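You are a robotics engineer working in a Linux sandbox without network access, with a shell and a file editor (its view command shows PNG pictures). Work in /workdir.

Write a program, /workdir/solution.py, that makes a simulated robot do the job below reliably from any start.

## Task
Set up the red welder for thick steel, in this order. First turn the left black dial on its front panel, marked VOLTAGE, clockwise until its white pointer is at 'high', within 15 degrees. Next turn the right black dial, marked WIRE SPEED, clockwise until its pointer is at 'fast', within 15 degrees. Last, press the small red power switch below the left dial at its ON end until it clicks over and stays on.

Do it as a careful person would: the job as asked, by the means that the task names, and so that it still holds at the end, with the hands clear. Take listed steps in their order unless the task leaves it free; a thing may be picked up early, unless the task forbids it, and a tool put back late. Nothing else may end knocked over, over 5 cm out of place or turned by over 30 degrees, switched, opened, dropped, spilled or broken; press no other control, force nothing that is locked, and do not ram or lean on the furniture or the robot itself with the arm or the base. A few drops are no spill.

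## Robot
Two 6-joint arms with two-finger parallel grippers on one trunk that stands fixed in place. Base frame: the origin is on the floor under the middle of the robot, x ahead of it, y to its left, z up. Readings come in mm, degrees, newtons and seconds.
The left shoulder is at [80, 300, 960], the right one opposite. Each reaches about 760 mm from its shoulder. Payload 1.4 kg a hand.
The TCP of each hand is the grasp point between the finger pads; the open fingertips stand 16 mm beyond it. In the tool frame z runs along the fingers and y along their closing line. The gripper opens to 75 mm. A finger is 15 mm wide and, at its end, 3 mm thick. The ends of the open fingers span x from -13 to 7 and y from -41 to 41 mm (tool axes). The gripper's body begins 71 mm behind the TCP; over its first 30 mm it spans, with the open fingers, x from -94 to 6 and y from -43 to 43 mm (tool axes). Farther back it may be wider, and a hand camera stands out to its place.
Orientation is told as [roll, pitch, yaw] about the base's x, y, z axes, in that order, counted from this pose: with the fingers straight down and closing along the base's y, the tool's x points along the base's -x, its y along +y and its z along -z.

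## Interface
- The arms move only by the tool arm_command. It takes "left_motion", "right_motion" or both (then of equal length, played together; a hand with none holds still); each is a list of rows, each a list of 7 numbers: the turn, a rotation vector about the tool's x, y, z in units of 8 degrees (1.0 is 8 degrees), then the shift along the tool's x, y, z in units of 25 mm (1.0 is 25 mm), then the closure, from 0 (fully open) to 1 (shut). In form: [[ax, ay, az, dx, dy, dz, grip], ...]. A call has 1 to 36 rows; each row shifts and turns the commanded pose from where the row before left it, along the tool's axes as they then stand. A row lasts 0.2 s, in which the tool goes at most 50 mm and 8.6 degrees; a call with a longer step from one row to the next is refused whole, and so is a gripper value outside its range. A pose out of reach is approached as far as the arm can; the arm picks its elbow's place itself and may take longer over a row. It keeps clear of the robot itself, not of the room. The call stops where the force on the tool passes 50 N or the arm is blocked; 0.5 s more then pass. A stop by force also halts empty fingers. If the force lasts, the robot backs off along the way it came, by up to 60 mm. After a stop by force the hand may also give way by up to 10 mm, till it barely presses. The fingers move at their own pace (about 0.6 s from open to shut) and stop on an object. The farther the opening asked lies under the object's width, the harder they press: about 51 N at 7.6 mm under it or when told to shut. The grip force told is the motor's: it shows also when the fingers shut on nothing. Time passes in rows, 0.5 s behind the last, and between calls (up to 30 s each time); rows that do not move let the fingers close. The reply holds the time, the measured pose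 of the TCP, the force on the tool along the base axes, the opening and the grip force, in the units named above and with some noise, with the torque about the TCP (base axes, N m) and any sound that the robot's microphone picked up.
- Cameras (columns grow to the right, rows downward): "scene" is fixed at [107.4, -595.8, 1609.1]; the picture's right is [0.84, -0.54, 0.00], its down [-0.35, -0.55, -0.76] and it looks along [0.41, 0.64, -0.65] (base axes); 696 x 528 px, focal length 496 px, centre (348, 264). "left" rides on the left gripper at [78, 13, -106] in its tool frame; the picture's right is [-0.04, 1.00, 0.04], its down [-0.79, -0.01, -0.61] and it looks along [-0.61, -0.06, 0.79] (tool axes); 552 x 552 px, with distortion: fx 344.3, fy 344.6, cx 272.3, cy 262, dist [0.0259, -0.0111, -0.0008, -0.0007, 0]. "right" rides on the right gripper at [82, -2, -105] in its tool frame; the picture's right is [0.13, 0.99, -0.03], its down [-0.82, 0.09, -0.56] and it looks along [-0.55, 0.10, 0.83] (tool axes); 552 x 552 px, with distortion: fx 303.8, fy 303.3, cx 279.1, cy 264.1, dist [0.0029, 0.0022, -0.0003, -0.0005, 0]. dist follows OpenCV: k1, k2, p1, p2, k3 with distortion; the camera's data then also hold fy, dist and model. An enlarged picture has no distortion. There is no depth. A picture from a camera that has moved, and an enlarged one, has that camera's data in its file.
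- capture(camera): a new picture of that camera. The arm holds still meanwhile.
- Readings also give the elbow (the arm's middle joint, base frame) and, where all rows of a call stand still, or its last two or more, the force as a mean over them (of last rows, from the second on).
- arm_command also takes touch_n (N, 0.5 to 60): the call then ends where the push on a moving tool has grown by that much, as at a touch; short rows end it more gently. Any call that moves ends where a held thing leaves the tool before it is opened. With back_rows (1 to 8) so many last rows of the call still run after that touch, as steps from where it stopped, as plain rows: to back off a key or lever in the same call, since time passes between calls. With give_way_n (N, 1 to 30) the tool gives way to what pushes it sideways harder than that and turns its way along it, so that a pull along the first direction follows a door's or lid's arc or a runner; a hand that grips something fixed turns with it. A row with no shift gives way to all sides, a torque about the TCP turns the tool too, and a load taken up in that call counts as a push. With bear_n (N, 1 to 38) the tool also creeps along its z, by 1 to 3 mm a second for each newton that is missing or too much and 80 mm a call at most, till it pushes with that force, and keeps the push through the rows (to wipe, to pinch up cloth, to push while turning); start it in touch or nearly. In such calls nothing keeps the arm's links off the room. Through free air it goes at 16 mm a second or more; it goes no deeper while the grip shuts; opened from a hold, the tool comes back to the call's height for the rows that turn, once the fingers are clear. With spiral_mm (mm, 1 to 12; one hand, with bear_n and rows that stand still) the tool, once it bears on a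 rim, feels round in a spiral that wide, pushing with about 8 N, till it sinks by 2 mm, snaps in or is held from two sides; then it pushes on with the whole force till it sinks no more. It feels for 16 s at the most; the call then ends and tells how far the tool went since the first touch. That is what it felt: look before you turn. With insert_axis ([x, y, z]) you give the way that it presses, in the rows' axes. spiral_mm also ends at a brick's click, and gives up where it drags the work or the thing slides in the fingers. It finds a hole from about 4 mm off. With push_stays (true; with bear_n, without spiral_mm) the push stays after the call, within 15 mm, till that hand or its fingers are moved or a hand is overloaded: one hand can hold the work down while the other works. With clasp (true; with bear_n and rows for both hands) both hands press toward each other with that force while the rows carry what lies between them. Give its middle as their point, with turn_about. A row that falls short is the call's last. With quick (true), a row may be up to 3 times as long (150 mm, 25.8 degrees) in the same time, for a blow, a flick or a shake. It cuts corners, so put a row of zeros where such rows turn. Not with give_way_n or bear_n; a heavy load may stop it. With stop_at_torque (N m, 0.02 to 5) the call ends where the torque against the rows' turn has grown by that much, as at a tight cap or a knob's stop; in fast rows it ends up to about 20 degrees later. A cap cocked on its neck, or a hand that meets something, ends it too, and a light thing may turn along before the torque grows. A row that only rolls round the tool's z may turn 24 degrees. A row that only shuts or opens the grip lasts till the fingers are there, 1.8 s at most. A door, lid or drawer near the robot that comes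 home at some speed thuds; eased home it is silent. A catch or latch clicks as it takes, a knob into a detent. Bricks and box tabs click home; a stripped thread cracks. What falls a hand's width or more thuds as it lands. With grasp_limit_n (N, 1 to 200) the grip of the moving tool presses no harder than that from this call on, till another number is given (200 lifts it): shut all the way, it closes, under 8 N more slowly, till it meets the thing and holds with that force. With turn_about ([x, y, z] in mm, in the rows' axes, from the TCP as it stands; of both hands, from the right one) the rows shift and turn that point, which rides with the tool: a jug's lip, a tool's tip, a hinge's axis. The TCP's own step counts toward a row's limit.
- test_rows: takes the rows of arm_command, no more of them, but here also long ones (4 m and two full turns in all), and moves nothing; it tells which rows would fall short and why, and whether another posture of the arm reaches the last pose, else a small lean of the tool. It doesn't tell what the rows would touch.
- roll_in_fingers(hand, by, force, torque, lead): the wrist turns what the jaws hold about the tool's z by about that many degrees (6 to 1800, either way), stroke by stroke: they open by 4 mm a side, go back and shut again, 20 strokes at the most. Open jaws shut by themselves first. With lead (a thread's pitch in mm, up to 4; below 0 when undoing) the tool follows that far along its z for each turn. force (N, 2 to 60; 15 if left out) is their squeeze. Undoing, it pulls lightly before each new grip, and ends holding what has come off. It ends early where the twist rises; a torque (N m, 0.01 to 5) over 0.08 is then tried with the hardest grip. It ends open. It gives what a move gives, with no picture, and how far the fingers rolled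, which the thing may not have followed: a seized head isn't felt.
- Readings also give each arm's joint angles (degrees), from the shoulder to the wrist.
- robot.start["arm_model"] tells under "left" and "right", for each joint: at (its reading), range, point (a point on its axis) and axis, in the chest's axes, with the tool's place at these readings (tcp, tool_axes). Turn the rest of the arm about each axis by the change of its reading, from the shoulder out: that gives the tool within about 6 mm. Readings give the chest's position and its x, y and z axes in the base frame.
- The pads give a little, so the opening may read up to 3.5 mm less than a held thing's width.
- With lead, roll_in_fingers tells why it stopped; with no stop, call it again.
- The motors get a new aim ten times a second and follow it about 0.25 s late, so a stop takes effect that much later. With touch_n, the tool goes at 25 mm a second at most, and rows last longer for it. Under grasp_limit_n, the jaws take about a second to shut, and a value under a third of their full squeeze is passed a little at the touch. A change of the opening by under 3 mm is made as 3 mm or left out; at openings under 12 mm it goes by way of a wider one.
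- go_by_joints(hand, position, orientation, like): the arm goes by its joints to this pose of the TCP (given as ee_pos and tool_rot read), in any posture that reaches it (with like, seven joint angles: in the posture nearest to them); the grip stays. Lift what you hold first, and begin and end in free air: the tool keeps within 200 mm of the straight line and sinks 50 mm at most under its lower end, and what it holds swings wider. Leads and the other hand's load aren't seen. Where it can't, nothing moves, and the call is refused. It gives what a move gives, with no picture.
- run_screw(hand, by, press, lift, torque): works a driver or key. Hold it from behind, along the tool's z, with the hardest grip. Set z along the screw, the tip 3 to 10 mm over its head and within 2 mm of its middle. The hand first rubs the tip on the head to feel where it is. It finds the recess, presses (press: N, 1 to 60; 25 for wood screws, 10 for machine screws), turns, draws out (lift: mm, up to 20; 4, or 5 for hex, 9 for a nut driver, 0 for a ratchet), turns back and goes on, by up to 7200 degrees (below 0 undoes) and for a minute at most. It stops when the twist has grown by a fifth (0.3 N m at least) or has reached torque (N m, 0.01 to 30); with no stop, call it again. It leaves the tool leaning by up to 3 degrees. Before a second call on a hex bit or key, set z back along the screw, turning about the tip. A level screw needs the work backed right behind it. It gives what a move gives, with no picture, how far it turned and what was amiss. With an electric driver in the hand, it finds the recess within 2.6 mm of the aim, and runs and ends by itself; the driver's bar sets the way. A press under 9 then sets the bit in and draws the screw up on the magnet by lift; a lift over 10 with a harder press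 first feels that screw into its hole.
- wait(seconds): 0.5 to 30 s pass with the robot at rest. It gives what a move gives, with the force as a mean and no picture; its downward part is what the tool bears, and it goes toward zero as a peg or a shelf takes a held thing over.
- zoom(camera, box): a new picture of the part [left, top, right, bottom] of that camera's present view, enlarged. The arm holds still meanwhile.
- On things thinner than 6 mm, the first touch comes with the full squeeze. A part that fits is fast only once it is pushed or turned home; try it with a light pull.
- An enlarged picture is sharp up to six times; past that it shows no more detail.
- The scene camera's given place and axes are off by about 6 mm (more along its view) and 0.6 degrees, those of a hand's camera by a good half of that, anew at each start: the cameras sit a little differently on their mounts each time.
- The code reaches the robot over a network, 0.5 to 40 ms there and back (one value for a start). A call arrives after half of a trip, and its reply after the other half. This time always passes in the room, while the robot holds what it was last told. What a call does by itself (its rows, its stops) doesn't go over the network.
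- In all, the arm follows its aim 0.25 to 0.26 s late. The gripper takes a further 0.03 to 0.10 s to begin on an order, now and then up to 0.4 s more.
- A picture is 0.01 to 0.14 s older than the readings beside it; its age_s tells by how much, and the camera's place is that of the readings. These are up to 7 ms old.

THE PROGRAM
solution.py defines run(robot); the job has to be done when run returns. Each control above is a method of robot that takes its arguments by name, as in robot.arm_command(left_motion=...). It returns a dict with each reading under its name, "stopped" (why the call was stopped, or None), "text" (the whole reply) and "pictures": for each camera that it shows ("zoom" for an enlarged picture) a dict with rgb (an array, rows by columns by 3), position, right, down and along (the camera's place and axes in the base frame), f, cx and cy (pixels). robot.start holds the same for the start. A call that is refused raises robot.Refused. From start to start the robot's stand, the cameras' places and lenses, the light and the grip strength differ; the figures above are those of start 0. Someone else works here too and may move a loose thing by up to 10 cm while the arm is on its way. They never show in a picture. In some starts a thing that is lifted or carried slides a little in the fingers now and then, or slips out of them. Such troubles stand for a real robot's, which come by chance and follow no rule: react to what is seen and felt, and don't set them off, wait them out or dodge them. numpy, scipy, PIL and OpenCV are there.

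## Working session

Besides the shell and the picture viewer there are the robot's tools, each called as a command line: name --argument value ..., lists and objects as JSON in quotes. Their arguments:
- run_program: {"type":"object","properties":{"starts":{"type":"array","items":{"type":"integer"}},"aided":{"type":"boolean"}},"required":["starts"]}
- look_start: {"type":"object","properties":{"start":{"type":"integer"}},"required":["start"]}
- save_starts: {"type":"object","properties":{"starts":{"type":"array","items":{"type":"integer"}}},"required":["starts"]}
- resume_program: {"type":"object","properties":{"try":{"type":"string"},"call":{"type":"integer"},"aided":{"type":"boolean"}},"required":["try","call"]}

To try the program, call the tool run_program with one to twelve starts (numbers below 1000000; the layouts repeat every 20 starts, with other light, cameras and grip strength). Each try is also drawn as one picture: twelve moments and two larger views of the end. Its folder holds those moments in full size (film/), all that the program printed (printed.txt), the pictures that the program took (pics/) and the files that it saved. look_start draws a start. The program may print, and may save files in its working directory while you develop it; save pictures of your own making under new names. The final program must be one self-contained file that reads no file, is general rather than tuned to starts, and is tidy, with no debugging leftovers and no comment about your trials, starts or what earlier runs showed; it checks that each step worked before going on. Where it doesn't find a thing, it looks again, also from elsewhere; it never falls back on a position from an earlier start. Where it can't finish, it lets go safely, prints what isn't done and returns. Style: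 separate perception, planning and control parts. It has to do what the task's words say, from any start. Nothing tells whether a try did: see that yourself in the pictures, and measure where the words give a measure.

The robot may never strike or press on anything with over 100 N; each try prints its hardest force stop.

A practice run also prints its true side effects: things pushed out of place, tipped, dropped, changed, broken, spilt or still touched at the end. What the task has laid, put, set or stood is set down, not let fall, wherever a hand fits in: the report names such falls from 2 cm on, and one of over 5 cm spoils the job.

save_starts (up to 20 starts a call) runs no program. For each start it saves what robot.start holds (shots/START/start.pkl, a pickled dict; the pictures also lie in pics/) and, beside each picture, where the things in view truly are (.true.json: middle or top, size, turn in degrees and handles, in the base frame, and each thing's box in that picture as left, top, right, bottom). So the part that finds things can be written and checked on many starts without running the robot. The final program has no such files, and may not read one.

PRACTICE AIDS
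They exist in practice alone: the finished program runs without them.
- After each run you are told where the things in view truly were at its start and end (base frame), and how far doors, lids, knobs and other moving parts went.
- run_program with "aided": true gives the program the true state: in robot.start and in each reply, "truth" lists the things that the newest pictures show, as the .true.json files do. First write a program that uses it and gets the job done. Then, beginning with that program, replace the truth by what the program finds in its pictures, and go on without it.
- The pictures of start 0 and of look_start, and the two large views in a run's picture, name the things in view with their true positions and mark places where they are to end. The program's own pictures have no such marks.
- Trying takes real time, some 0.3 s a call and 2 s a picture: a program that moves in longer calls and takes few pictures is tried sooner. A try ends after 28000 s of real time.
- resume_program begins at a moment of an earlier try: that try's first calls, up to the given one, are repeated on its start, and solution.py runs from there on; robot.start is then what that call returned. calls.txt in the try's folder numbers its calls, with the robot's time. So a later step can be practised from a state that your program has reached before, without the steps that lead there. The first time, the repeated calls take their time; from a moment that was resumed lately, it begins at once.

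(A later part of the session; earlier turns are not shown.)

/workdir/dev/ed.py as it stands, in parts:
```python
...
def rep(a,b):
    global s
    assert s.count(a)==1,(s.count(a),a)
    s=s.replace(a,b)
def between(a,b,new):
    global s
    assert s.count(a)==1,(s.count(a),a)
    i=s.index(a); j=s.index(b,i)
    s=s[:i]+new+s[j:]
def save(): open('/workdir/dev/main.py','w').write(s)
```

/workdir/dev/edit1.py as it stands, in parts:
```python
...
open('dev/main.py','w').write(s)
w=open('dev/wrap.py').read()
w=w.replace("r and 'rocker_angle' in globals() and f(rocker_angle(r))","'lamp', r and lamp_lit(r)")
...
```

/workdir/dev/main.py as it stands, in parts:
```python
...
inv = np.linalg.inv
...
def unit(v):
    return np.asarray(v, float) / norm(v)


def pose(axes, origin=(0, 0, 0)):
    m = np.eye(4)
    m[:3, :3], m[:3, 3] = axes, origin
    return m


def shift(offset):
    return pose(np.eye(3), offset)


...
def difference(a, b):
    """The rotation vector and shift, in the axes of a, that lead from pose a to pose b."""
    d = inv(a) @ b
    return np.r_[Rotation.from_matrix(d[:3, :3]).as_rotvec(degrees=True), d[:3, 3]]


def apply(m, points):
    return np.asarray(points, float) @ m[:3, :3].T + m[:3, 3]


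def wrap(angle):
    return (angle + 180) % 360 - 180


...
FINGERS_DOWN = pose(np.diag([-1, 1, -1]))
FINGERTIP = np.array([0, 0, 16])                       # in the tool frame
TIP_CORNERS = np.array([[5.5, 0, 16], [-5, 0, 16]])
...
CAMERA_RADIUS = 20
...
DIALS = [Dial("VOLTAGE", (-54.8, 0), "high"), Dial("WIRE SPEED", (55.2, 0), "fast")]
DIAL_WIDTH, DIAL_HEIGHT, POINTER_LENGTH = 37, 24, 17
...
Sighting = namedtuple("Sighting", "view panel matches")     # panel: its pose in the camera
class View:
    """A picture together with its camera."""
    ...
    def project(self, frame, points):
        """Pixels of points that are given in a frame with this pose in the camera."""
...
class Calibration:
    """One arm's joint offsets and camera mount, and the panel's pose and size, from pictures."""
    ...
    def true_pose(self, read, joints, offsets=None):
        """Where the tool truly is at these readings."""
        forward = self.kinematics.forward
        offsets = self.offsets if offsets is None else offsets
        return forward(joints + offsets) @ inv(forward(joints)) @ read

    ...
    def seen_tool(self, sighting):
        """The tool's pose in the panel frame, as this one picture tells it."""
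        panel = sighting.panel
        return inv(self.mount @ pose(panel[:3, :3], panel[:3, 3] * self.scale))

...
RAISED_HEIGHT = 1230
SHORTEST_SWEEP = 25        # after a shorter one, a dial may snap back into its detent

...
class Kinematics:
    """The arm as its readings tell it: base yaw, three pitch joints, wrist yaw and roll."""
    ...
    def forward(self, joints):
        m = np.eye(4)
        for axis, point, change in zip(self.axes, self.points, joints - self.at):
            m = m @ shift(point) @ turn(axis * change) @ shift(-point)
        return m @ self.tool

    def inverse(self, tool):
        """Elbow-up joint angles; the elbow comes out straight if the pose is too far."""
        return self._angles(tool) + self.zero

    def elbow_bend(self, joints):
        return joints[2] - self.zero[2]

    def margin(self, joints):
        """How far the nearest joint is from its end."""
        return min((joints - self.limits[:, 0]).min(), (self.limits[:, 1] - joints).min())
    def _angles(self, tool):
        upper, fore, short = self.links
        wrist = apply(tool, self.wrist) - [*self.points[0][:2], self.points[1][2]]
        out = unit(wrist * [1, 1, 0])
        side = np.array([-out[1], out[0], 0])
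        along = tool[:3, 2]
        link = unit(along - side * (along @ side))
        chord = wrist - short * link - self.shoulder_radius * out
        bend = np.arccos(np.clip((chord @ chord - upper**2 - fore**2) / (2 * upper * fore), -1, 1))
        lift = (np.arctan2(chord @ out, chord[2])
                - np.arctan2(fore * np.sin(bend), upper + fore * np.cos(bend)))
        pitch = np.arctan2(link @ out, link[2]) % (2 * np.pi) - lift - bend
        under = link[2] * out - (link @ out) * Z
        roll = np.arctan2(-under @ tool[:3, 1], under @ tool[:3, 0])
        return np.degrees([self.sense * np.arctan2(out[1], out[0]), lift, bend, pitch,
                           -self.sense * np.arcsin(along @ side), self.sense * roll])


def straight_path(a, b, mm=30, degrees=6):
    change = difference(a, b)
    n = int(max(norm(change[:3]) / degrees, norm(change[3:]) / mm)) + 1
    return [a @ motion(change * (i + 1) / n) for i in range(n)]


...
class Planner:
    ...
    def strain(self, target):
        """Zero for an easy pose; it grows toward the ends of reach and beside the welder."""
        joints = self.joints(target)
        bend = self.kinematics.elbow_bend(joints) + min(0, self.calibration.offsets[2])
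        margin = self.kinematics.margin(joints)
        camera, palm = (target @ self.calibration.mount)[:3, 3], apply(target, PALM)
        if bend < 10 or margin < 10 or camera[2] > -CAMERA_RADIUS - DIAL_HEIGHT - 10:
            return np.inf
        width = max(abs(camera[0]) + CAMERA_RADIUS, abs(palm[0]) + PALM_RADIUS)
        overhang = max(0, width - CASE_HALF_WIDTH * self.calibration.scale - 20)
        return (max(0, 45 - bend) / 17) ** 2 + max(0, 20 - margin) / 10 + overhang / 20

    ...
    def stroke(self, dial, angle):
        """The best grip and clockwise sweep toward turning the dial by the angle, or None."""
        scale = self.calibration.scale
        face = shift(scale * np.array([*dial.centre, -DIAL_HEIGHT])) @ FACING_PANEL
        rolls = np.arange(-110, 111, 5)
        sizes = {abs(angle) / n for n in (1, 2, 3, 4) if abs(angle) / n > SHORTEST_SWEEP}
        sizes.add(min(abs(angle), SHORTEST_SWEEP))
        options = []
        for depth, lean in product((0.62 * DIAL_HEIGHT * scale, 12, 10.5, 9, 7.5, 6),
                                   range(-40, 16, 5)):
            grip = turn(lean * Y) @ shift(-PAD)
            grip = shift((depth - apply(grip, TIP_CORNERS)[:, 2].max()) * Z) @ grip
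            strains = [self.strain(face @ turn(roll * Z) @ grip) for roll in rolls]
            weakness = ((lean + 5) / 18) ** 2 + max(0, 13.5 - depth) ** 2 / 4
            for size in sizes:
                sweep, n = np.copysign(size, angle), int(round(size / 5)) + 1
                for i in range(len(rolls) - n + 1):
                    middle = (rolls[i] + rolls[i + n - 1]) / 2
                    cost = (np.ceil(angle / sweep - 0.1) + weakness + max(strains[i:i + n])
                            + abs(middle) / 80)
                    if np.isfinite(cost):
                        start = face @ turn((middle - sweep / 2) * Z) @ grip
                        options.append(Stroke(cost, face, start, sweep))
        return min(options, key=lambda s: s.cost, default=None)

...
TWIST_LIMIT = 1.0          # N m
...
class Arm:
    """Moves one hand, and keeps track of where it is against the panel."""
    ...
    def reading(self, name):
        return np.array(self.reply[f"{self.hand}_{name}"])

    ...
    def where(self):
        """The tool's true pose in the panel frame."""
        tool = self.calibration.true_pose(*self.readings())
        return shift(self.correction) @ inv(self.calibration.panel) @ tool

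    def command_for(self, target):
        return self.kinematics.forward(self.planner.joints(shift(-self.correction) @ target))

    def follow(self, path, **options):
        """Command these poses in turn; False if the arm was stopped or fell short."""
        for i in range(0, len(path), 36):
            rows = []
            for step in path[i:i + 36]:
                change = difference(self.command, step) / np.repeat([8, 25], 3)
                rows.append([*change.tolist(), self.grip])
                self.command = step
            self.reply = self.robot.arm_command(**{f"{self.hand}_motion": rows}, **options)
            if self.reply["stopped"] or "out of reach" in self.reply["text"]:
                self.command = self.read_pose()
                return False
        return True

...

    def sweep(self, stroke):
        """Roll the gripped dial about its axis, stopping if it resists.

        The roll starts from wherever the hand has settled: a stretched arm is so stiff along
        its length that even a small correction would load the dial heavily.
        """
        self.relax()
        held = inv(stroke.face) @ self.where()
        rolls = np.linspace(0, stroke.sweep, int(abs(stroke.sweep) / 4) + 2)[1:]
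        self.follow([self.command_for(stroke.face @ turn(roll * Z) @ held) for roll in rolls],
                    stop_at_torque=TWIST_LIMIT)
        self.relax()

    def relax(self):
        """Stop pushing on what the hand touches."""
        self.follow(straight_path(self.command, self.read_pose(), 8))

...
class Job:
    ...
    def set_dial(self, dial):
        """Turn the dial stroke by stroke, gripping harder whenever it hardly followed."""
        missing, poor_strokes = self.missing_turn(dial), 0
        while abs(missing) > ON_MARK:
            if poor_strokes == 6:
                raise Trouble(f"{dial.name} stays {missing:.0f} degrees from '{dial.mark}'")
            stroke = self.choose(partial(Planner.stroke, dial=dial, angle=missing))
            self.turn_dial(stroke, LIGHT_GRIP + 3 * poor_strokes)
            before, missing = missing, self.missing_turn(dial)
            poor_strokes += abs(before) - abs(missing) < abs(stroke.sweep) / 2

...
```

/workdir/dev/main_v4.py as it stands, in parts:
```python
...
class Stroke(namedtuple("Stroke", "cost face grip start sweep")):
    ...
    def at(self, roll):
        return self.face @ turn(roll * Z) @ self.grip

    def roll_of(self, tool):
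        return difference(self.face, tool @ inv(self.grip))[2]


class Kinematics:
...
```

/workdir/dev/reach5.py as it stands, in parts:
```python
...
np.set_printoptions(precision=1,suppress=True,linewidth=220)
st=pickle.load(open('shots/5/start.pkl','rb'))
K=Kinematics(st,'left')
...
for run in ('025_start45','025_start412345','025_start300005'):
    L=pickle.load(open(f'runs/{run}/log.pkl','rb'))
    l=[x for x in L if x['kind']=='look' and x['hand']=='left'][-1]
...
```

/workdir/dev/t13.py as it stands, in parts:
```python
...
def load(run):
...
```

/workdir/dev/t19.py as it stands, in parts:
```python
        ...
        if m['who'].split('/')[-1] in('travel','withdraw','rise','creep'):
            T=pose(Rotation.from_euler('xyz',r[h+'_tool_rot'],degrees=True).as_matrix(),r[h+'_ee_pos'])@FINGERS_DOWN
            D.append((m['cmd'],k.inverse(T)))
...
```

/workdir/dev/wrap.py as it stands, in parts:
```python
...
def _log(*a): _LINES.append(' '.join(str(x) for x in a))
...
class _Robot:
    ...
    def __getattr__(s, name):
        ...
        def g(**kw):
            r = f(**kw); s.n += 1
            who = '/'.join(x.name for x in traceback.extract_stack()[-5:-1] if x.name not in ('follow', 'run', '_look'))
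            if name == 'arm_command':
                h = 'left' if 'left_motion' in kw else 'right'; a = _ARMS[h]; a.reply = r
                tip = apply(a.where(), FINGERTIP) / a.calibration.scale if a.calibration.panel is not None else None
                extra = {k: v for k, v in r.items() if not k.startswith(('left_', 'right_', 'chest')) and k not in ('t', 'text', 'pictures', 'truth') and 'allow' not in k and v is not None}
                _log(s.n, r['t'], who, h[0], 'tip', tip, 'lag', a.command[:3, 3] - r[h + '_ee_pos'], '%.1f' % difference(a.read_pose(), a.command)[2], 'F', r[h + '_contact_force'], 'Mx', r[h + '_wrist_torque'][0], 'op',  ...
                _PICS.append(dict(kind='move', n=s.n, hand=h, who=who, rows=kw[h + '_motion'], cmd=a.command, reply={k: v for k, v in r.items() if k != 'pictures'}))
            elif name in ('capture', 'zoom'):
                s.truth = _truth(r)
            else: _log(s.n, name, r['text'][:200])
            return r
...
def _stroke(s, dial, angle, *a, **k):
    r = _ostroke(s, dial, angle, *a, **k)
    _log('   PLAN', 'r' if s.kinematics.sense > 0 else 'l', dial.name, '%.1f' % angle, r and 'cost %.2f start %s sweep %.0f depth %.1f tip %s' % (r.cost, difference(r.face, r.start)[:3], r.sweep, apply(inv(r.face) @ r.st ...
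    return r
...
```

View /workdir/runs/025_start45/film/07_126s.png

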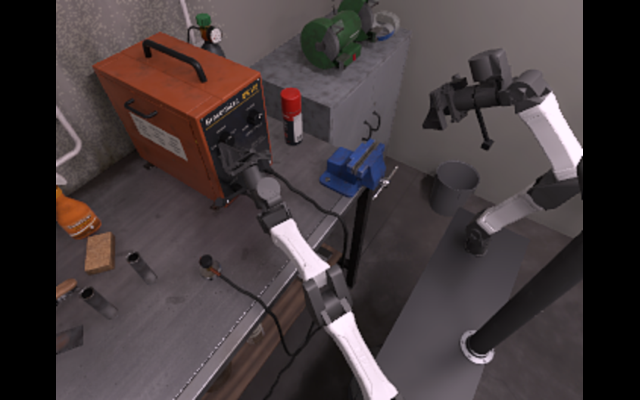

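```bash
cd /workdir && cat > dev/padfit.py <<'EOF'
import sys,pickle,glob,numpy as np
sys.path.insert(0,'dev')
from main import *
np.set_printoptions(precision=1,suppress=True,linewidth=220)
st=pickle.load(open('shots/5/start.pkl','rb'))
KK={h:Kinematics(st,h) for h in ('left','right')}
rows=[]
for run in sorted(glob.glob('runs/0*')):
    try: L=pickle.load(open(f'{run}/log.pkl','rb'))
    except Exception: continue
    if not isinstance(L,list) or not L or not isinstance(L[0],dict) or 'kind' not in L[0]: continue
    last={}
    for x in L:
        h=x.get('hand')
        if x['kind']=='look':
            if x.get('base') is None or 'offsets' not in x or 'readings' not in x: continue
            C=Calibration(KK[h],x['mount']); C.panel=x['base']; C.scale=x['scale']; C.offsets=x['offsets']
            corr=np.zeros(3)
            if x['panel'] is not None:
                seen=C.seen_tool(Sighting(None,x['panel'],None))
                corr=apply(seen,FINGERTIP)-apply(inv(C.panel)@C.true_pose(*x['readings']),FINGERTIP)
            last[h]=(C,corr)
        elif 'turn_dial' in x.get('who','') and h in last and 'rows' in x and x['rows'][0][6]==1:
            r=x['reply']; C,corr=last[h]
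            read=pose(Rotation.from_euler('xyz',r[h+'_tool_rot'],degrees=True).as_matrix(),r[h+'_ee_pos'])@FINGERS_DOWN
            q=np.array(r[h+'_joint angles'])[Kinematics.JOINTS]
            W=shift(corr)@inv(C.panel)@C.true_pose(read,q)
            tip=apply(W,FINGERTIP)
            d=min(DIALS,key=lambda d:abs(d.centre[0]*C.scale-tip[0]))
            off=tip-C.scale*np.array([*d.centre,-DIAL_HEIGHT])
            ux=unit(np.cross(W[:3,1],Z))
            lean=np.degrees(np.arctan2(W[:3,2]@ux,W[2,2]))
            rows.append((run[5:],x['n'],x['who'].split('/')[-1],h[0],lean,off@ux,off@np.cross(Z,ux),off[2],r[h+'_opening']/C.scale,r[h+'_gripper_force'],KK[h].elbow_bend(q)))
pickle.dump(rows,open('dev/padfit.pkl','wb'))
import matplotlib; matplotlib.use('Agg'); import matplotlib.pyplot as plt
A=np.array([r[4:] for r in rows]); A=A[A[:,4]>20]
fig,ax=plt.subplots(2,2,figsize=(14,10))
for a,(lo,hi) in zip(ax[0],((-50,-28),(-28,20))):
    B=A[(A[:,0]>lo)&(A[:,0]<=hi)]
    s=a.scatter(B[:,1],B[:,4],c=B[:,5],s=10); a.set_title(f'lean {lo}..{hi}: opening vs d, colour grip'); plt.colorbar(s)
for a,(lo,hi) in zip(ax[1],((-50,-28),(-28,20))):
    B=A[(A[:,0]>lo)&(A[:,0]<=hi)]
    s=a.scatter(B[:,1],B[:,3],c=B[:,4],s=14,cmap='jet'); a.set_title('tip depth vs d, colour opening'); plt.colorbar(s)
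plt.savefig('dev/padfit.png',dpi=80)
print(len(rows))
EOF
python3 dev/padfit.py
```

```text
Traceback (most recent call last):
  File "/workdir/dev/padfit.py", line 35, in <module>
    import matplotlib; matplotlib.use('Agg'); import matplotlib.pyplot as plt
    ^^^^^^^^^^^^^^^^^
ModuleNotFoundError: No module named 'matplotlib'
```

```bash
cd /workdir && cat > dev/padfit2.py <<'EOF'
import pickle,numpy as np
rows=pickle.load(open('dev/padfit.pkl','rb'))
print(len(rows))
A=np.array([r[4:] for r in rows]); run=np.array([int(r[0][:3]) for r in rows])
for name,sel in (('lean<-28 light',(A[:,0]<-28)&(A[:,5]<35)),('lean<-28 firm',(A[:,0]<-28)&(A[:,5]>=35)),('-28..-15',(A[:,0]>-28)&(A[:,0]<-15)),('>-15',A[:,0]>=-15)):
    B=A[sel&(A[:,4]>15)]
    print(name,len(B))
    for lo in range(-14,14,2):
        C=B[(B[:,1]>=lo)&(B[:,1]<lo+2)]
        if len(C): print(f'  d {lo}..{lo+2} n={len(C)} op {C[:,4].mean():.1f}+-{C[:,4].std():.1f} depth {C[:,3].mean():.1f} lat {C[:,2].mean():.1f}+-{C[:,2].std():.1f} grip {C[:,5].mean():.0f} bend {C[:,6].mean():.0f}')
EOF
python3 dev/padfit2.py; ls runs/025_start45/pics | head -60
```

```text
586
lean<-28 light 161
  d -6..-4 n=2 op 38.4+-0.1 depth 7.1 lat 2.7+-0.4 grip 16 bend 4
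  d -4..-2 n=5 op 37.7+-0.8 depth 7.5 lat 2.5+-1.0 grip 24 bend 5
  d -2..0 n=20 op 37.4+-0.7 depth 9.5 lat 3.6+-2.0 grip 18 bend 6
  d 0..2 n=30 op 37.3+-0.5 depth 9.8 lat 2.8+-1.1 grip 15 bend 9
  d 2..4 n=33 op 36.8+-0.5 depth 10.0 lat 2.6+-1.1 grip 17 bend 9
  d 4..6 n=28 op 36.2+-0.8 depth 10.9 lat 2.8+-1.0 grip 17 bend 9
  d 6..8 n=23 op 34.9+-1.5 depth 11.6 lat 2.0+-3.9 grip 18 bend 9
  d 8..10 n=13 op 33.8+-1.1 depth 12.5 lat 2.4+-1.7 grip 19 bend 10
  d 10..12 n=5 op 33.4+-0.6 depth 12.9 lat 1.7+-1.3 grip 22 bend 12
  d 12..14 n=2 op 30.6+-3.1 depth 15.3 lat 0.4+-1.2 grip 15 bend 6
lean<-28 firm 99
  d -6..-4 n=13 op 38.1+-0.5 depth 6.7 lat 3.8+-1.1 grip 52 bend 8
  d -4..-2 n=39 op 37.7+-0.6 depth 7.2 lat 3.7+-0.9 grip 52 bend 9
  d -2..0 n=34 op 37.9+-0.6 depth 7.6 lat 3.7+-1.0 grip 52 bend 8
  d 0..2 n=10 op 37.5+-0.7 depth 8.5 lat 2.7+-3.3 grip 52 bend 5
  d 2..4 n=3 op 37.1+-0.7 depth 9.3 lat 4.1+-1.4 grip 52 bend 4
-28..-15 71
  d -6..-4 n=2 op 38.6+-0.1 depth 12.4 lat 0.2+-0.1 grip 55 bend 30
  d -4..-2 n=6 op 38.5+-0.1 depth 12.8 lat -0.3+-0.9 grip 55 bend 29
  d -2..0 n=34 op 38.5+-0.2 depth 14.0 lat -0.5+-0.8 grip 44 bend 27
  d 0..2 n=26 op 38.4+-0.5 depth 14.0 lat -0.3+-1.0 grip 31 bend 27
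  d 2..4 n=3 op 38.8+-0.2 depth 14.0 lat 0.0+-1.3 grip 31 bend 24
>-15 248
  d -4..-2 n=2 op 38.4+-0.0 depth 13.6 lat -1.7+-0.1 grip 55 bend 47
  d -2..0 n=24 op 38.0+-0.6 depth 13.3 lat -0.5+-1.3 grip 47 bend 52
  d 0..2 n=125 op 38.0+-0.6 depth 13.7 lat -0.3+-0.9 grip 47 bend 56
  d 2..4 n=76 op 37.9+-0.6 depth 13.8 lat 0.1+-1.1 grip 49 bend 53
  d 4..6 n=20 op 37.7+-0.5 depth 13.7 lat 0.6+-1.1 grip 41 bend 44
  d 6..8 n=1 op 37.4+-0.0 depth 13.3 lat 2.1+-0.0 grip 13 bend 22
000_left.json
000_left.png
000_right.json
000_right.png
000_scene.json
000_scene.png
014_left.json
014_left.png
017_left.json
017_left.png
019_left.json
019_left.png
022_left.json
022_left.png
024_left.json
024_left.png
027_left.json
027_left.png
028_left.json
028_left.png
031_left.json
031_left.png
044_left.json
044_left.png
047_left.json
047_left.png
060_left.json
060_left.png
063_left.json
063_left.png
075_left.json
075_left.png
079_left.json
079_left.png
091_left.json
091_left.png
094_left.json
094_left.png
105_left.json
105_left.png
109_left.json
109_left.png
114_left.json
114_left.png
117_left.json
117_left.png
129_left.json
129_left.png
132_left.json
132_left.png
138_left.json
138_left.png
141_left.json
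141_left.png
152_left.json
152_left.png
```

```bash
cd /workdir && cat > dev/jl.py <<'EOF'
import sys,pickle,glob,numpy as np
sys.path.insert(0,'dev')
from main import *
np.set_printoptions(precision=1,suppress=True,linewidth=220,sign=' ')
st=pickle.load(open('shots/5/start.pkl','rb'))
K=Kinematics(st,'left')
L=pickle.load(open(f'runs/{sys.argv[1]}/log.pkl','rb'))
a,b=int(sys.argv[2]),int(sys.argv[3])
f=lambda v:' '.join('%5.1f'%x for x in v)
for x in L:
    if x['kind']=='move' and x['hand']=='left' and a<=x['n']<=b:
        r=x['reply']; q=np.array(r['left_joint angles'])[K.JOINTS]; qc=K.inverse(x['cmd'])
        u=unit(np.array(r['left_ee_pos'])-K.points[1])
        print('%3d %6.1f %-9s'%(x['n'],r['t'],x['who'].split('/')[-1]),'bend cmd %5.1f is %5.1f'%(K.elbow_bend(qc),K.elbow_bend(q)),'| dq',f(qc-q),'| lagL %5.1f'%((x['cmd'][:3,3]-r['left_ee_pos'])@u),'FL %5.1f'%(u@r['left_contact_force']),'op',r['left_opening'],(r['stopped'] or '')[28:85])
    elif x['kind']=='look' and a<=x['n']<=b: print('    look',x['truth'])
EOF
python3 dev/jl.py 025_start412345 22 72; python3 dev/jl.py 015_start412345 22 60
```

```text
 22   69.6 travel    bend cmd  53.0 is  52.5 | dq  -0.3   0.6   0.5  -0.2  -0.3  -0.1 | lagL  -1.0 FL   1.3 op 75.1 
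 23   70.3 travel    bend cmd  43.8 is  43.8 | dq  -0.0   0.2  -0.1   0.2  -0.2   0.2 | lagL   0.2 FL -12.7 op 75.1 
    look {'volt': -30.0, 'wire': 40.0, 'weld': -12.0}
 25   71.7 slide     bend cmd  30.6 is  31.0 | dq  -0.3   0.7  -0.5   0.6  -0.8   0.6 | lagL   1.0 FL -17.2 op 75.1 
 26   72.6 slide     bend cmd  19.2 is  17.9 | dq  -0.3   0.2   1.2  -0.4  -0.5   0.5 | lagL  -0.8 FL  -8.3 op 75.1 
 27   73.5 slide     bend cmd   9.6 is   8.3 | dq  -0.3  -0.2   1.2  -0.3  -0.2   0.5 | lagL  -0.1 FL  -7.3 op 75.1 
 28   77.2 set_grip  bend cmd   9.6 is   8.3 | dq   0.2  -0.6   1.2   1.1  -0.8   0.3 | lagL   0.6 FL   6.4 op 38.2 
 29   78.2 relax     bend cmd   8.6 is   7.5 | dq  -0.0  -0.6   1.0   0.1  -0.3   0.1 | lagL   0.2 FL  10.1 op 38.2 
 30   80.1 sweep     bend cmd  14.2 is  12.9 | dq   0.1  -1.2   1.3   0.6  -0.8  -0.5 | lagL  -1.0 FL   7.5 op 37.3 
 31   80.8 relax     bend cmd  12.9 is  12.3 | dq  -0.0  -0.0   0.5  -0.7  -0.2  -0.1 | lagL  -0.3 FL -14.0 op 37.3 
 32   82.2 set_grip  bend cmd  12.9 is  12.3 | dq  -0.0  -0.0   0.5  -0.6  -0.2  -0.1 | lagL  -0.2 FL  -5.5 op 75.1 
 33   83.9 withdraw  bend cmd  47.1 is  46.3 | dq   0.4  -1.4   0.8  -0.1   0.5  -0.2 | lagL  -1.8 FL  11.6 op 75.1 
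    look {'volt': 0.0, 'wire': 40.0, 'weld': -12.0}
 35   85.9 travel    bend cmd  52.1 is  51.3 | dq   0.3  -0.0   0.7  -0.2   0.2   0.6 | lagL  -1.4 FL  -1.8 op 75.1 
 36   86.7 travel    bend cmd  42.7 is  43.0 | dq  -0.2   0.5  -0.4   0.4  -0.1   0.7 | lagL   0.5 FL -12.9 op 75.1 
    look {'volt': 0.0, 'wire': 40.0, 'weld': -12.0}
 38   88.2 slide     bend cmd  30.3 is  30.1 | dq  -0.1   0.5   0.1   0.2  -0.2   0.6 | lagL  -0.1 FL   6.2 op 75.1 
 39   89.1 slide     bend cmd  20.3 is  19.4 | dq  -0.1   0.2   0.8  -0.1  -0.2   0.4 | lagL  -0.6 FL   8.1 op 75.1 
 40   89.8 slide     bend cmd   8.8 is   9.3 | dq  -0.1   0.8  -0.6   0.7  -0.1   0.3 | lagL   0.4 FL   4.2 op 75.1 
 41   93.4 set_grip  bend cmd   8.8 is   8.9 | dq   0.1   0.3  -0.2   1.3  -0.7   0.4 | lagL   0.9 FL   3.8 op 40.0 
 42   94.3 relax     bend cmd   9.5 is   8.4 | dq   0.1  -0.5   1.0  -0.2   0.0   0.2 | lagL  -0.4 FL  -4.6 op 40.0 
 43   96.2 sweep     bend cmd  12.7 is  13.4 | dq   0.1  -0.3  -0.7   2.2  -0.9  -1.1 | lagL  -0.0 FL   2.2 op 39.1 
 44   97.0 relax     bend cmd  13.5 is  13.4 | dq   0.1  -0.0   0.0   0.1  -0.1  -0.0 | lagL  -0.1 FL   6.8 op 39.1 
 45   98.3 set_grip  bend cmd  13.5 is  13.4 | dq   0.1  -0.1   0.0   0.1  -0.2  -0.0 | lagL  -0.0 FL  -0.3 op 75.1 
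 46  100.0 withdraw  bend cmd  46.5 is  46.1 | dq   0.3  -1.0   0.3  -0.2   0.5  -0.6 | lagL  -0.7 FL  12.5 op 75.1 
    look {'volt': 17.4, 'wire': 40.0, 'weld': -12.0}
 48  102.0 travel    bend cmd  52.1 is  51.3 | dq   0.3   0.1   0.8  -0.6   0.5   0.6 | lagL  -1.6 FL  -3.2 op 75.1 
 49  102.8 travel    bend cmd  42.7 is  43.4 | dq  -0.4   0.6  -0.7   0.5  -0.2   0.6 | lagL   1.2 FL -12.0 op 75.1 
    look {'volt': 17.4, 'wire': 40.0, 'weld': -12.0}
 51  104.3 slide     bend cmd  29.7 is  30.0 | dq  -0.2   0.6  -0.4   0.5  -0.3   0.4 | lagL   0.7 FL   5.7 op 75.1 
 52  105.2 slide     bend cmd  19.4 is  18.6 | dq  -0.2   0.3   0.8  -0.1  -0.5   0.3 | lagL  -0.2 FL  -9.5 op 75.1 
 53  106.1 slide     bend cmd   8.1 is   5.4 | dq  -0.3  -0.8   2.7  -1.3  -0.4   0.4 | lagL  -0.4 FL  -6.1 op 75.1 
 54  109.7 set_grip  bend cmd   8.1 is   1.9 | dq   0.2  -2.8   6.2  -2.5  -0.5   0.4 | lagL  -0.7 FL   4.2 op 39.1 
 55  110.4 relax     bend cmd   2.5 is   2.4 | dq   0.2   0.6   0.1   0.3  -0.1   0.0 | lagL   0.1 FL -12.3 op 39.1 
 56  112.8 sweep     bend cmd   2.3 is   2.8 | dq   0.1  -0.1  -0.5  -0.5  -0.6  -0.2 | lagL   0.4 FL  -1.7 op 38.3 
 57  113.8 relax     bend cmd   3.3 is   2.9 | dq   0.1   0.1   0.3  -1.2  -0.3   0.1 | lagL   0.6 FL -15.8 op 38.3 
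 58  114.6 set_grip  bend cmd   3.3 is   2.4 | dq  -0.7   0.6   0.8  -7.6  -2.3  -0.4 | lagL   4.5 FL  -9.6 op 70.9 : the force on the tool passed its limit at 98 N (the rea
 59  116.3 withdraw  bend cmd  45.9 is  46.4 | dq   1.0  -1.2  -0.5   3.5   2.3  -0.2 | lagL  -1.9 FL   9.9 op 74.5 
    look {'volt': 22.0, 'wire': 40.0, 'weld': -12.0}
 61  118.5 travel    bend cmd  52.2 is  51.7 | dq   1.2  -0.3   0.4   3.1   3.0  -0.2 | lagL  -1.1 FL   1.3 op 74.5 
 62  119.4 travel    bend cmd  42.8 is  42.9 | dq   0.6  -0.5  -0.2   3.4   2.3  -0.1 | lagL   0.4 FL -14.5 op 74.5 
    look {'volt': 22.0, 'wire': 40.0, 'weld': -12.0}
 64  120.8 slide     bend cmd  30.7 is  30.6 | dq   0.6  -0.4   0.0   3.4   2.5  -0.1 | lagL  -0.4 FL -10.1 op 74.5 
 65  122.0 slide     bend cmd  20.5 is  18.5 | dq   0.5  -1.1   2.0   2.3   2.3   0.0 | lagL  -1.9 FL -12.5 op 74.5 
 66  123.0 slide     bend cmd  12.0 is   6.0 | dq   0.3  -3.2   5.9   0.5   1.8   0.1 | lagL  -2.0 FL  -8.7 op 74.5 
 67  127.5 set_grip  bend cmd  12.0 is   6.6 | dq   1.0  -3.3   5.3   0.5   1.1  -0.1 | lagL  -1.6 FL  -6.5 op 33.7 
 68  129.3 relax     bend cmd   6.7 is   2.2 | dq   0.2  -3.9   4.4   5.2  -1.0  -0.9 | lagL   3.4 FL -20.5 op 31.1 
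 69  132.0 sweep     bend cmd  16.8 is   9.6 | dq   0.1  -3.1   7.1  -7.8  -0.7  -2.0 | lagL  -3.0 FL  -7.5 op 29.0 : the force on the tool passed its limit at 78 N (the rea
 70  134.1 relax     bend cmd   9.6 is  14.6 | dq   0.4   1.5  -5.0   4.1  -0.7   0.1 | lagL   2.2 FL  -7.1 op 0.0 : the held thing left the tool; the commanded pose is now
 71  135.6 set_grip  bend cmd  14.9 is  14.0 | dq   0.7   1.1   0.8   1.6  -0.9   0.5 | lagL  -1.5 FL -11.4 op 74.2 
 72  137.7 withdraw  bend cmd  49.6 is  48.5 | dq   0.1  -1.0   1.0  -1.6   0.4  -0.4 | lagL  -1.7 FL   7.7 op 74.5 
 22   61.9 travel    bend cmd  52.4 is  51.7 | dq  -0.2   0.5   0.7  -0.3  -0.5  -0.5 | lagL  -1.0 FL   5.7 op 74.9 
 23   62.6 travel    bend cmd  43.3 is  43.9 | dq  -0.2   0.5  -0.7   0.4  -0.4  -0.0 | lagL   1.5 FL -10.9 op 74.9 
    look {'volt': -30.0, 'wire': 40.0, 'weld': -12.0}
 25   64.0 slide     bend cmd  29.0 is  29.2 | dq  -0.2   0.5  -0.2   0.2  -0.2   0.3 | lagL   0.5 FL -16.7 op 74.9 
 26   64.9 slide     bend cmd  19.1 is  17.9 | dq  -0.2   0.1   1.1  -0.5  -0.2   0.6 | lagL  -0.7 FL  -8.2 op 74.9 
 27   65.9 slide     bend cmd   8.7 is   7.9 | dq  -0.3   0.3   0.7  -0.3  -0.1   0.5 | lagL  -0.0 FL -10.0 op 74.9 
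 28   67.2 set_grip  bend cmd   8.7 is   7.8 | dq  -0.1   0.1   0.8   0.9  -0.4   0.4 | lagL   0.0 FL   0.0 op 40.5 
 29   68.4 sweep     bend cmd   5.9 is   6.4 | dq  -0.1   0.4  -0.6   1.2  -1.5  -0.6 | lagL   0.8 FL   0.5 op 40.5 
 30   70.2 sweep     bend cmd   5.7 is   5.6 | dq  -0.3   0.5   0.0  -0.5  -2.1   0.7 | lagL   1.1 FL  -3.9 op 40.5 
 31   71.0 relax     bend cmd   6.2 is   4.5 | dq  -0.2  -0.3   1.7  -2.1  -0.8   0.5 | lagL   0.7 FL   3.0 op 40.5 
 32   72.4 set_grip  bend cmd   6.2 is   4.4 | dq  -0.2  -0.4   1.8  -2.0  -0.7   0.4 | lagL   0.5 FL   0.8 op 75.1 
 33   74.2 withdraw  bend cmd  41.5 is  40.8 | dq   0.3  -1.2   0.6  -0.0  -0.1  -0.4 | lagL  -1.3 FL   3.4 op 75.1 
    look {'volt': 0.7, 'wire': 40.0, 'weld': -12.0}
 35   76.5 travel    bend cmd  51.5 is  50.9 | dq   0.2  -1.0   0.5  -0.1   0.2   0.5 | lagL  -1.3 FL  11.4 op 75.1 
 36   77.2 travel    bend cmd  42.2 is  42.7 | dq  -0.3   1.1  -0.6   0.6  -0.2   0.5 | lagL   1.1 FL -13.1 op 75.1 
    look {'volt': 0.7, 'wire': 40.0, 'weld': -12.0}
 38   78.6 slide     bend cmd  29.5 is  30.1 | dq  -0.1   0.9  -0.7   0.5  -0.1   0.4 | lagL   0.9 FL -17.8 op 75.1 
 39   79.5 slide     bend cmd  18.6 is  17.9 | dq  -0.3   0.5   0.7  -0.5  -0.4   0.6 | lagL  -0.1 FL  -5.3 op 75.1 
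 40   80.5 slide     bend cmd   7.0 is   7.3 | dq  -0.1   0.7  -0.3   0.4  -0.3   0.4 | lagL   0.3 FL  -0.5 op 75.1 
 41   81.9 set_grip  bend cmd   7.0 is   5.3 | dq   0.0  -0.5   1.7   1.3  -1.1  -0.6 | lagL   0.3 FL   2.6 op 40.1 
 42   82.8 sweep     bend cmd   6.3 is   6.3 | dq   0.1  -0.4  -0.1   1.7  -0.4  -0.4 | lagL   0.5 FL   0.8 op 40.1 
 43   84.6 sweep     bend cmd   6.2 is   7.2 | dq   0.2   0.2  -1.1   2.2  -0.7  -0.6 | lagL  -0.4 FL  -8.4 op 40.1 
 44   85.3 relax     bend cmd   7.0 is   8.6 | dq  -0.0   0.6  -1.6   1.7  -0.2  -0.8 | lagL   0.1 FL  16.8 op 40.1 
 45   86.6 set_grip  bend cmd   7.0 is   8.4 | dq   0.1   0.6  -1.4   1.1  -0.1  -0.5 | lagL   0.3 FL  -1.5 op 75.1 
 46   88.4 withdraw  bend cmd  43.8 is  43.0 | dq   0.4  -1.2   0.8  -0.6   0.5  -0.2 | lagL  -1.5 FL  10.5 op 75.1 
    look {'volt': 22.7, 'wire': 40.0, 'weld': -12.0}
 48   90.4 travel    bend cmd  51.4 is  50.4 | dq   0.3  -1.0   0.9  -0.7   0.4   0.6 | lagL  -2.2 FL   9.8 op 75.1 
 49   91.2 travel    bend cmd  42.1 is  42.6 | dq  -0.4   1.0  -0.6   0.9  -0.2   0.5 | lagL   1.0 FL -12.3 op 75.1 
    look {'volt': 22.7, 'wire': 40.0, 'weld': -12.0}
 51   92.6 slide     bend cmd  29.3 is  29.5 | dq  -0.5   0.6  -0.3   0.5  -0.7   0.6 | lagL   0.9 FL  -9.1 op 75.1 
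 52   93.5 slide     bend cmd  18.8 is  16.7 | dq  -0.2  -0.3   2.1  -0.8  -0.4   0.5 | lagL  -1.3 FL -13.4 op 75.1 
 53   94.3 slide     bend cmd  10.1 is   5.4 | dq  -0.2  -1.9   4.7  -2.0  -0.2   0.4 | lagL  -1.3 FL  -6.9 op 75.1 
 54   95.9 set_grip  bend cmd  10.1 is   6.1 | dq   0.0  -1.6   4.0  -0.7  -0.4   0.4 | lagL  -0.7 FL   5.0 op 38.5 
 55   96.9 sweep     bend cmd   5.2 is   3.0 | dq  -0.0  -0.9   2.1  -0.9  -2.6  -0.5 | lagL   1.1 FL -25.6 op 38.7 
 56   98.6 sweep     bend cmd   5.0 is   4.2 | dq   0.1  -0.3   0.7  -0.0  -2.4  -0.5 | lagL   0.4 FL   6.9 op 38.5 
 57   99.5 relax     bend cmd   4.0 is   4.7 | dq  -0.2   0.2  -0.8   0.7  -0.3  -0.3 | lagL  -0.1 FL  -3.0 op 38.5 
 58  100.9 set_grip  bend cmd   4.0 is   4.6 | dq   0.0   0.2  -0.7   0.5  -0.2  -0.3 | lagL   0.1 FL  -1.5 op 74.5 
 59  102.6 withdraw  bend cmd  43.6 is  42.9 | dq   0.2  -0.9   0.7  -0.4   0.0  -0.1 | lagL  -1.0 FL  13.9 op 74.5 
    look {'volt': 45.3, 'wire': 40.0, 'weld': -12.0}
```

```bash
cd /workdir && cp dev/main.py dev/main_v5light.py && cp dev/main_v4.py dev/main.py && cat dev/ed.py && cat > dev/edit8.py <<'EOF'
from ed import *
rep('''SHORTEST_SWEEP = 25 ''','''LEAST_BEND = 12            # of the elbow; straighter, it levers hard at whatever the hand holds
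SHORTEST_SWEEP = 25 ''')
rep('''    def inverse(self, tool):
        """Elbow-up joint angles; the elbow comes out straight if the pose is too far."""
        return self._angles(tool) + self.zero
''','''    def inverse(self, tool):
        """Elbow-up joint angles; they fall short of a pose that takes less than LEAST_BEND."""
        return self._angles(tool) + self.zero

    def within_reach(self, tool):
        """The pose, drawn toward the shoulder if it is too far."""
        joints = self.inverse(tool)
        return tool if self.elbow_bend(joints) > LEAST_BEND + 0.1 else self.forward(joints)
''')
rep('''        bend = np.arccos(np.clip((chord @ chord - upper**2 - fore**2) / (2 * upper * fore), -1, 1))
''','''        cosine = (chord @ chord - upper**2 - fore**2) / (2 * upper * fore)
        bend = np.arccos(np.clip(cosine, -1, np.cos(np.radians(LEAST_BEND))))
''')
rep('''        if bend < 10 or margin < 10 or camera[2] > -CAMERA_RADIUS - DIAL_HEIGHT - 10:''',
    '''        if bend < LEAST_BEND + 2 or margin < 10 or camera[2] > -CAMERA_RADIUS - DIAL_HEIGHT - 10:''')
rep('''        for depth, lean in product((0.62 * DIAL_HEIGHT * scale, 12, 10.5, 9, 7.5, 6),
''','''        for depth, lean in product((0.62 * DIAL_HEIGHT * scale, *range(12, 5, -1)),
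''')
rep('''            for step in path[i:i + 36]:
''','''            for step in map(self.kinematics.within_reach, path[i:i + 36]):
''')
rep('''
    def roll_of(self, tool):
        return difference(self.face, tool @ inv(self.grip))[2]
''','')
between('''    def sweep(self, stroke):''','''    def relax(self):''','''    def sweep(self, stroke):
        """Roll the gripped dial through the stroke, stopping if it resists."""
        rolls = stroke.start + np.linspace(0, stroke.sweep, int(abs(stroke.sweep) / 5) + 2)
        first, *rest = (self.command_for(stroke.at(roll)) for roll in rolls)
        if self.follow(straight_path(self.command, first, 8)):
            self.follow(rest, stop_at_torque=TWIST_LIMIT)

''')
save()
EOF
cd dev && python3 edit8.py || (cd .. && python3 dev/edit8.py); cd /workdir; diff dev/main_v4.py dev/main.py
```

```text
s=open('/workdir/dev/main.py').read()
def rep(a,b):
    global s
    assert s.count(a)==1,(s.count(a),a)
    s=s.replace(a,b)
def between(a,b,new):
    global s
    assert s.count(a)==1,(s.count(a),a)
    i=s.index(a); j=s.index(b,i)
    s=s[:i]+new+s[j:]
def save(): open('/workdir/dev/main.py','w').write(s)
375a376
> LEAST_BEND = 12            # of the elbow; straighter, it levers hard at whatever the hand holds
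387,389d387
<     def roll_of(self, tool):
<         return difference(self.face, tool @ inv(self.grip))[2]
< 
419c417
<         """Elbow-up joint angles; the elbow comes out straight if the pose is too far."""
---
>         """Elbow-up joint angles; they fall short of a pose that takes less than LEAST_BEND."""
421a420,424
>     def within_reach(self, tool):
>         """The pose, drawn toward the shoulder if it is too far."""
>         joints = self.inverse(tool)
>         return tool if self.elbow_bend(joints) > LEAST_BEND + 0.1 else self.forward(joints)
> 
437c440,441
<         bend = np.arccos(np.clip((chord @ chord - upper**2 - fore**2) / (2 * upper * fore), -1, 1))
---
>         cosine = (chord @ chord - upper**2 - fore**2) / (2 * upper * fore)
>         bend = np.arccos(np.clip(cosine, -1, np.cos(np.radians(LEAST_BEND))))
509c513
<         if bend < 10 or margin < 10 or camera[2] > -CAMERA_RADIUS - DIAL_HEIGHT - 10:
---
>         if bend < LEAST_BEND + 2 or margin < 10 or camera[2] > -CAMERA_RADIUS - DIAL_HEIGHT - 10:
533c537
<         for depth, lean in product((0.62 * DIAL_HEIGHT * scale, 12, 10.5, 9, 7.5, 6),
---
>         for depth, lean in product((0.62 * DIAL_HEIGHT * scale, *range(12, 5, -1)),
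614c618
<             for step in path[i:i + 36]:
---
>             for step in map(self.kinematics.within_reach, path[i:i + 36]):
679,687c683,687
<         """Roll the gripped dial through the stroke, unless it keeps resisting."""
<         roll, end = stroke.start, stroke.start + stroke.sweep
<         for _ in range(3):
<             rolls = np.linspace(roll, end, int(abs(end - roll) / 5) + 2)
<             first, *rest = (self.command_for(stroke.at(r)) for r in rolls)
<             if (self.follow(straight_path(self.command, first, 8))
<                     and self.follow(rest, stop_at_torque=TWIST_LIMIT)):
<                 break
<             roll = stroke.roll_of(self.where())
---
>         """Roll the gripped dial through the stroke, stopping if it resists."""
>         rolls = stroke.start + np.linspace(0, stroke.sweep, int(abs(stroke.sweep) / 5) + 2)
>         first, *rest = (self.command_for(stroke.at(roll)) for roll in rolls)
>         if self.follow(straight_path(self.command, first, 8)):
>             self.follow(rest, stop_at_torque=TWIST_LIMIT)
```

```bash
cd /workdir && python3 - <<'EOF'
s=open('dev/wrap.py').read()
a=s.index("    _log('   PLAN', ");b=s.index('\n',a)
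s=s[:a]+"""    _log('   PLAN', 'r' if s.kinematics.sense > 0 else 'l', dial.name, '%.1f' % angle, r and 'cost %.2f start %.0f lean %.0f sweep %.0f depth %.1f tip %s' % (r.cost, r.start, difference(np.eye(4), r.grip)[1], r.sweep, apply(r.grip, TIP_CORNERS)[:, 2].max(), apply(r.at(r.start), FINGERTIP) / s.calibration.scale))"""+s[b:]
open('dev/wrap.py','w').write(s)
EOF
cat > dev/wrap_grip.py <<'EOF'
_osg = Arm.set_grip
_N = [0]
def _sg(s, grip):
    import PIL.Image
    def shot(tag):
        if traceback.extract_stack()[-3].name == 'turn_dial' and _N[0] < 8:
            _N[0] += 1
            p = s.robot.capture(camera=s.hand)['pictures'][s.hand]
            sc = View(s.robot.start['pictures']['scene'])
            u, v = sc.project(inv(sc.pose), apply(s.calibration.panel, s.calibration.scale * np.array([-54.8, 0, -20])))
            z = s.robot.zoom(camera='scene', box=[int(u - 40), int(v - 30), int(u + 40), int(v + 30)])['pictures']['zoom']
            pickle.dump(dict(p=p, z=z, where=s.where(), corr=s.correction, mount=s.calibration.mount, scale=s.calibration.scale, panel=s.calibration.panel, op=s.reading('opening')), open('grip%d_%s.pkl' % (_N[0], tag), 'wb'))
    shot('pre'); _osg(s, grip); shot('post')
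Arm.set_grip = _sg
EOF
cat dev/main.py dev/wrap.py dev/wrap_grip.py > solution.py
```

```text
(no output)
```

run_program --starts '[45,412345]' --aided true

```text
start 45: the program ran to its end; ended at 213 s after 156 calls; force stops 0; side effects: none; picture: runs/026_start45/film.png
truly, at the start (base frame, mm): voltage dial middle [756.0, 15.0, 1191.0], turned to -30.0 degrees (shut -90.0, open 90.0); wire speed dial middle [757.0, -102.0, 1191.0], turned to 40.0 degrees (shut -120.0, open 120.0); welder power switch middle [764.0, 20.0, 1090.0], turned to -12.0 degrees (shut -12.0, open 12.0); vice screw bar middle [396.0, -278.0, 980.0], turned to -0.0 degrees (shut 0.0, open 200.0); vice jaw middle [475.0, -278.0, 1006.0], slid to -0.0 (shut 0.0, open 85.0); earth lead middle [473.0, 139.0, 726.0]; magnetic earth clamp middle [652.0, 258.0, 967.0], turned -90.0 degrees
truly, at the end (base frame, mm): voltage dial middle [756.0, 15.0, 1191.0], turned to 90.0 degrees (shut -90.0, open 90.0); wire speed dial middle [757.0, -102.0, 1191.0], turned to 115.4 degrees (shut -120.0, open 120.0); welder power switch middle [764.0, 20.0, 1091.0], turned to 12.0 degrees (shut -12.0, open 12.0); vice screw bar middle [396.0, -278.0, 980.0], turned to -0.0 degrees (shut 0.0, open 200.0); vice jaw middle [475.0, -278.0, 1006.0], slid to -0.0 (shut 0.0, open 85.0); magnetic earth clamp middle [652.0, 258.0, 967.0], turned -90.0 degrees
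truly, parts that move: voltage dial turns from -90 (shut) to 90 (open) degrees: -30 at the start, -31 to 90 on the way, 90 at the end; wire speed dial turns from -120 (shut) to 120 (open) degrees: 40 at the start, 40 to 115.5 on the way, 115.4 at the end; welder power switch turns from -12 (shut) to 12 (open) degrees: -12 at the start, -12 to 12 on the way, 12 at the end; vice screw bar turns from 0 (shut) to 200 (open) degrees: -0 at the start, -0 to -0 on the way, -0 at the end; vice jaw slides from 0 (shut) to 85 (open) mm: -0 at the start, -0 to -0 on the way, -0 at the end; wire spool door turns from 0 (shut) to 90 (open) degrees: 0 at the start, 0 to 0 on the way, 0 at the end; gas valve turns from 0 (shut) to 180 (open) degrees: 0 at the start, 0 to 0 on the way, 0 at the end; wire pressure lever turns from 0 (shut) to 60 (open) degrees: -0 at the start, -0 to -0 on the way, -0 at the end
Done: VOLTAGE to 'high'
Done: WIRE SPEED to 'fast'
Done: power switch on

start 412345: the program ran to its end; ended at 202 s after 143 calls; force stops 0; side effects: none; picture: runs/026_start412345/film.png
truly, at the start (base frame, mm): voltage dial middle [756.0, 15.0, 1191.0], turned to -30.0 degrees (shut -90.0, open 90.0); wire speed dial middle [757.0, -102.0, 1191.0], turned to 40.0 degrees (shut -120.0, open 120.0); welder power switch middle [764.0, 20.0, 1090.0], turned to -12.0 degrees (shut -12.0, open 12.0); vice screw bar middle [396.0, -278.0, 980.0], turned to -0.0 degrees (shut 0.0, open 200.0); vice jaw middle [475.0, -278.0, 1006.0], slid to -0.0 (shut 0.0, open 85.0); earth lead middle [473.0, 139.0, 726.0]
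truly, at the end (base frame, mm): voltage dial middle [756.0, 15.0, 1191.0], turned to 90.0 degrees (shut -90.0, open 90.0); wire speed dial middle [757.0, -102.0, 1191.0], turned to 115.4 degrees (shut -120.0, open 120.0); welder power switch middle [764.0, 20.0, 1091.0], turned to 12.0 degrees (shut -12.0, open 12.0); vice screw bar middle [396.0, -278.0, 980.0], turned to -0.0 degrees (shut 0.0, open 200.0); vice jaw middle [475.0, -278.0, 1006.0], slid to -0.0 (shut 0.0, open 85.0); magnetic earth clamp middle [652.0, 258.0, 967.0], turned -90.0 degrees
truly, parts that move: voltage dial turns from -90 (shut) to 90 (open) degrees: -30 at the start, -31.4 to 90 on the way, 90 at the end; wire speed dial turns from -120 (shut) to 120 (open) degrees: 40 at the start, 40 to 115.4 on the way, 115.4 at the end; welder power switch turns from -12 (shut) to 12 (open) degrees: -12 at the start, -12 to 12 on the way, 12 at the end; vice screw bar turns from 0 (shut) to 200 (open) degrees: -0 at the start, -0 to -0 on the way, -0 at the end; vice jaw slides from 0 (shut) to 85 (open) mm: -0 at the start, -0 to -0 on the way, -0 at the end; wire spool door turns from 0 (shut) to 90 (open) degrees: 0 at the start, 0 to 0 on the way, 0 at the end; gas valve turns from 0 (shut) to 180 (open) degrees: 0 at the start, 0 to 0 on the way, 0 at the end; wire pressure lever turns from 0 (shut) to 60 (open) degrees: -0 at the start, -0 to -0 on the way, -0 at the end
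Done: VOLTAGE to 'high'
Done: WIRE SPEED to 'fast'
Done: power switch on
```

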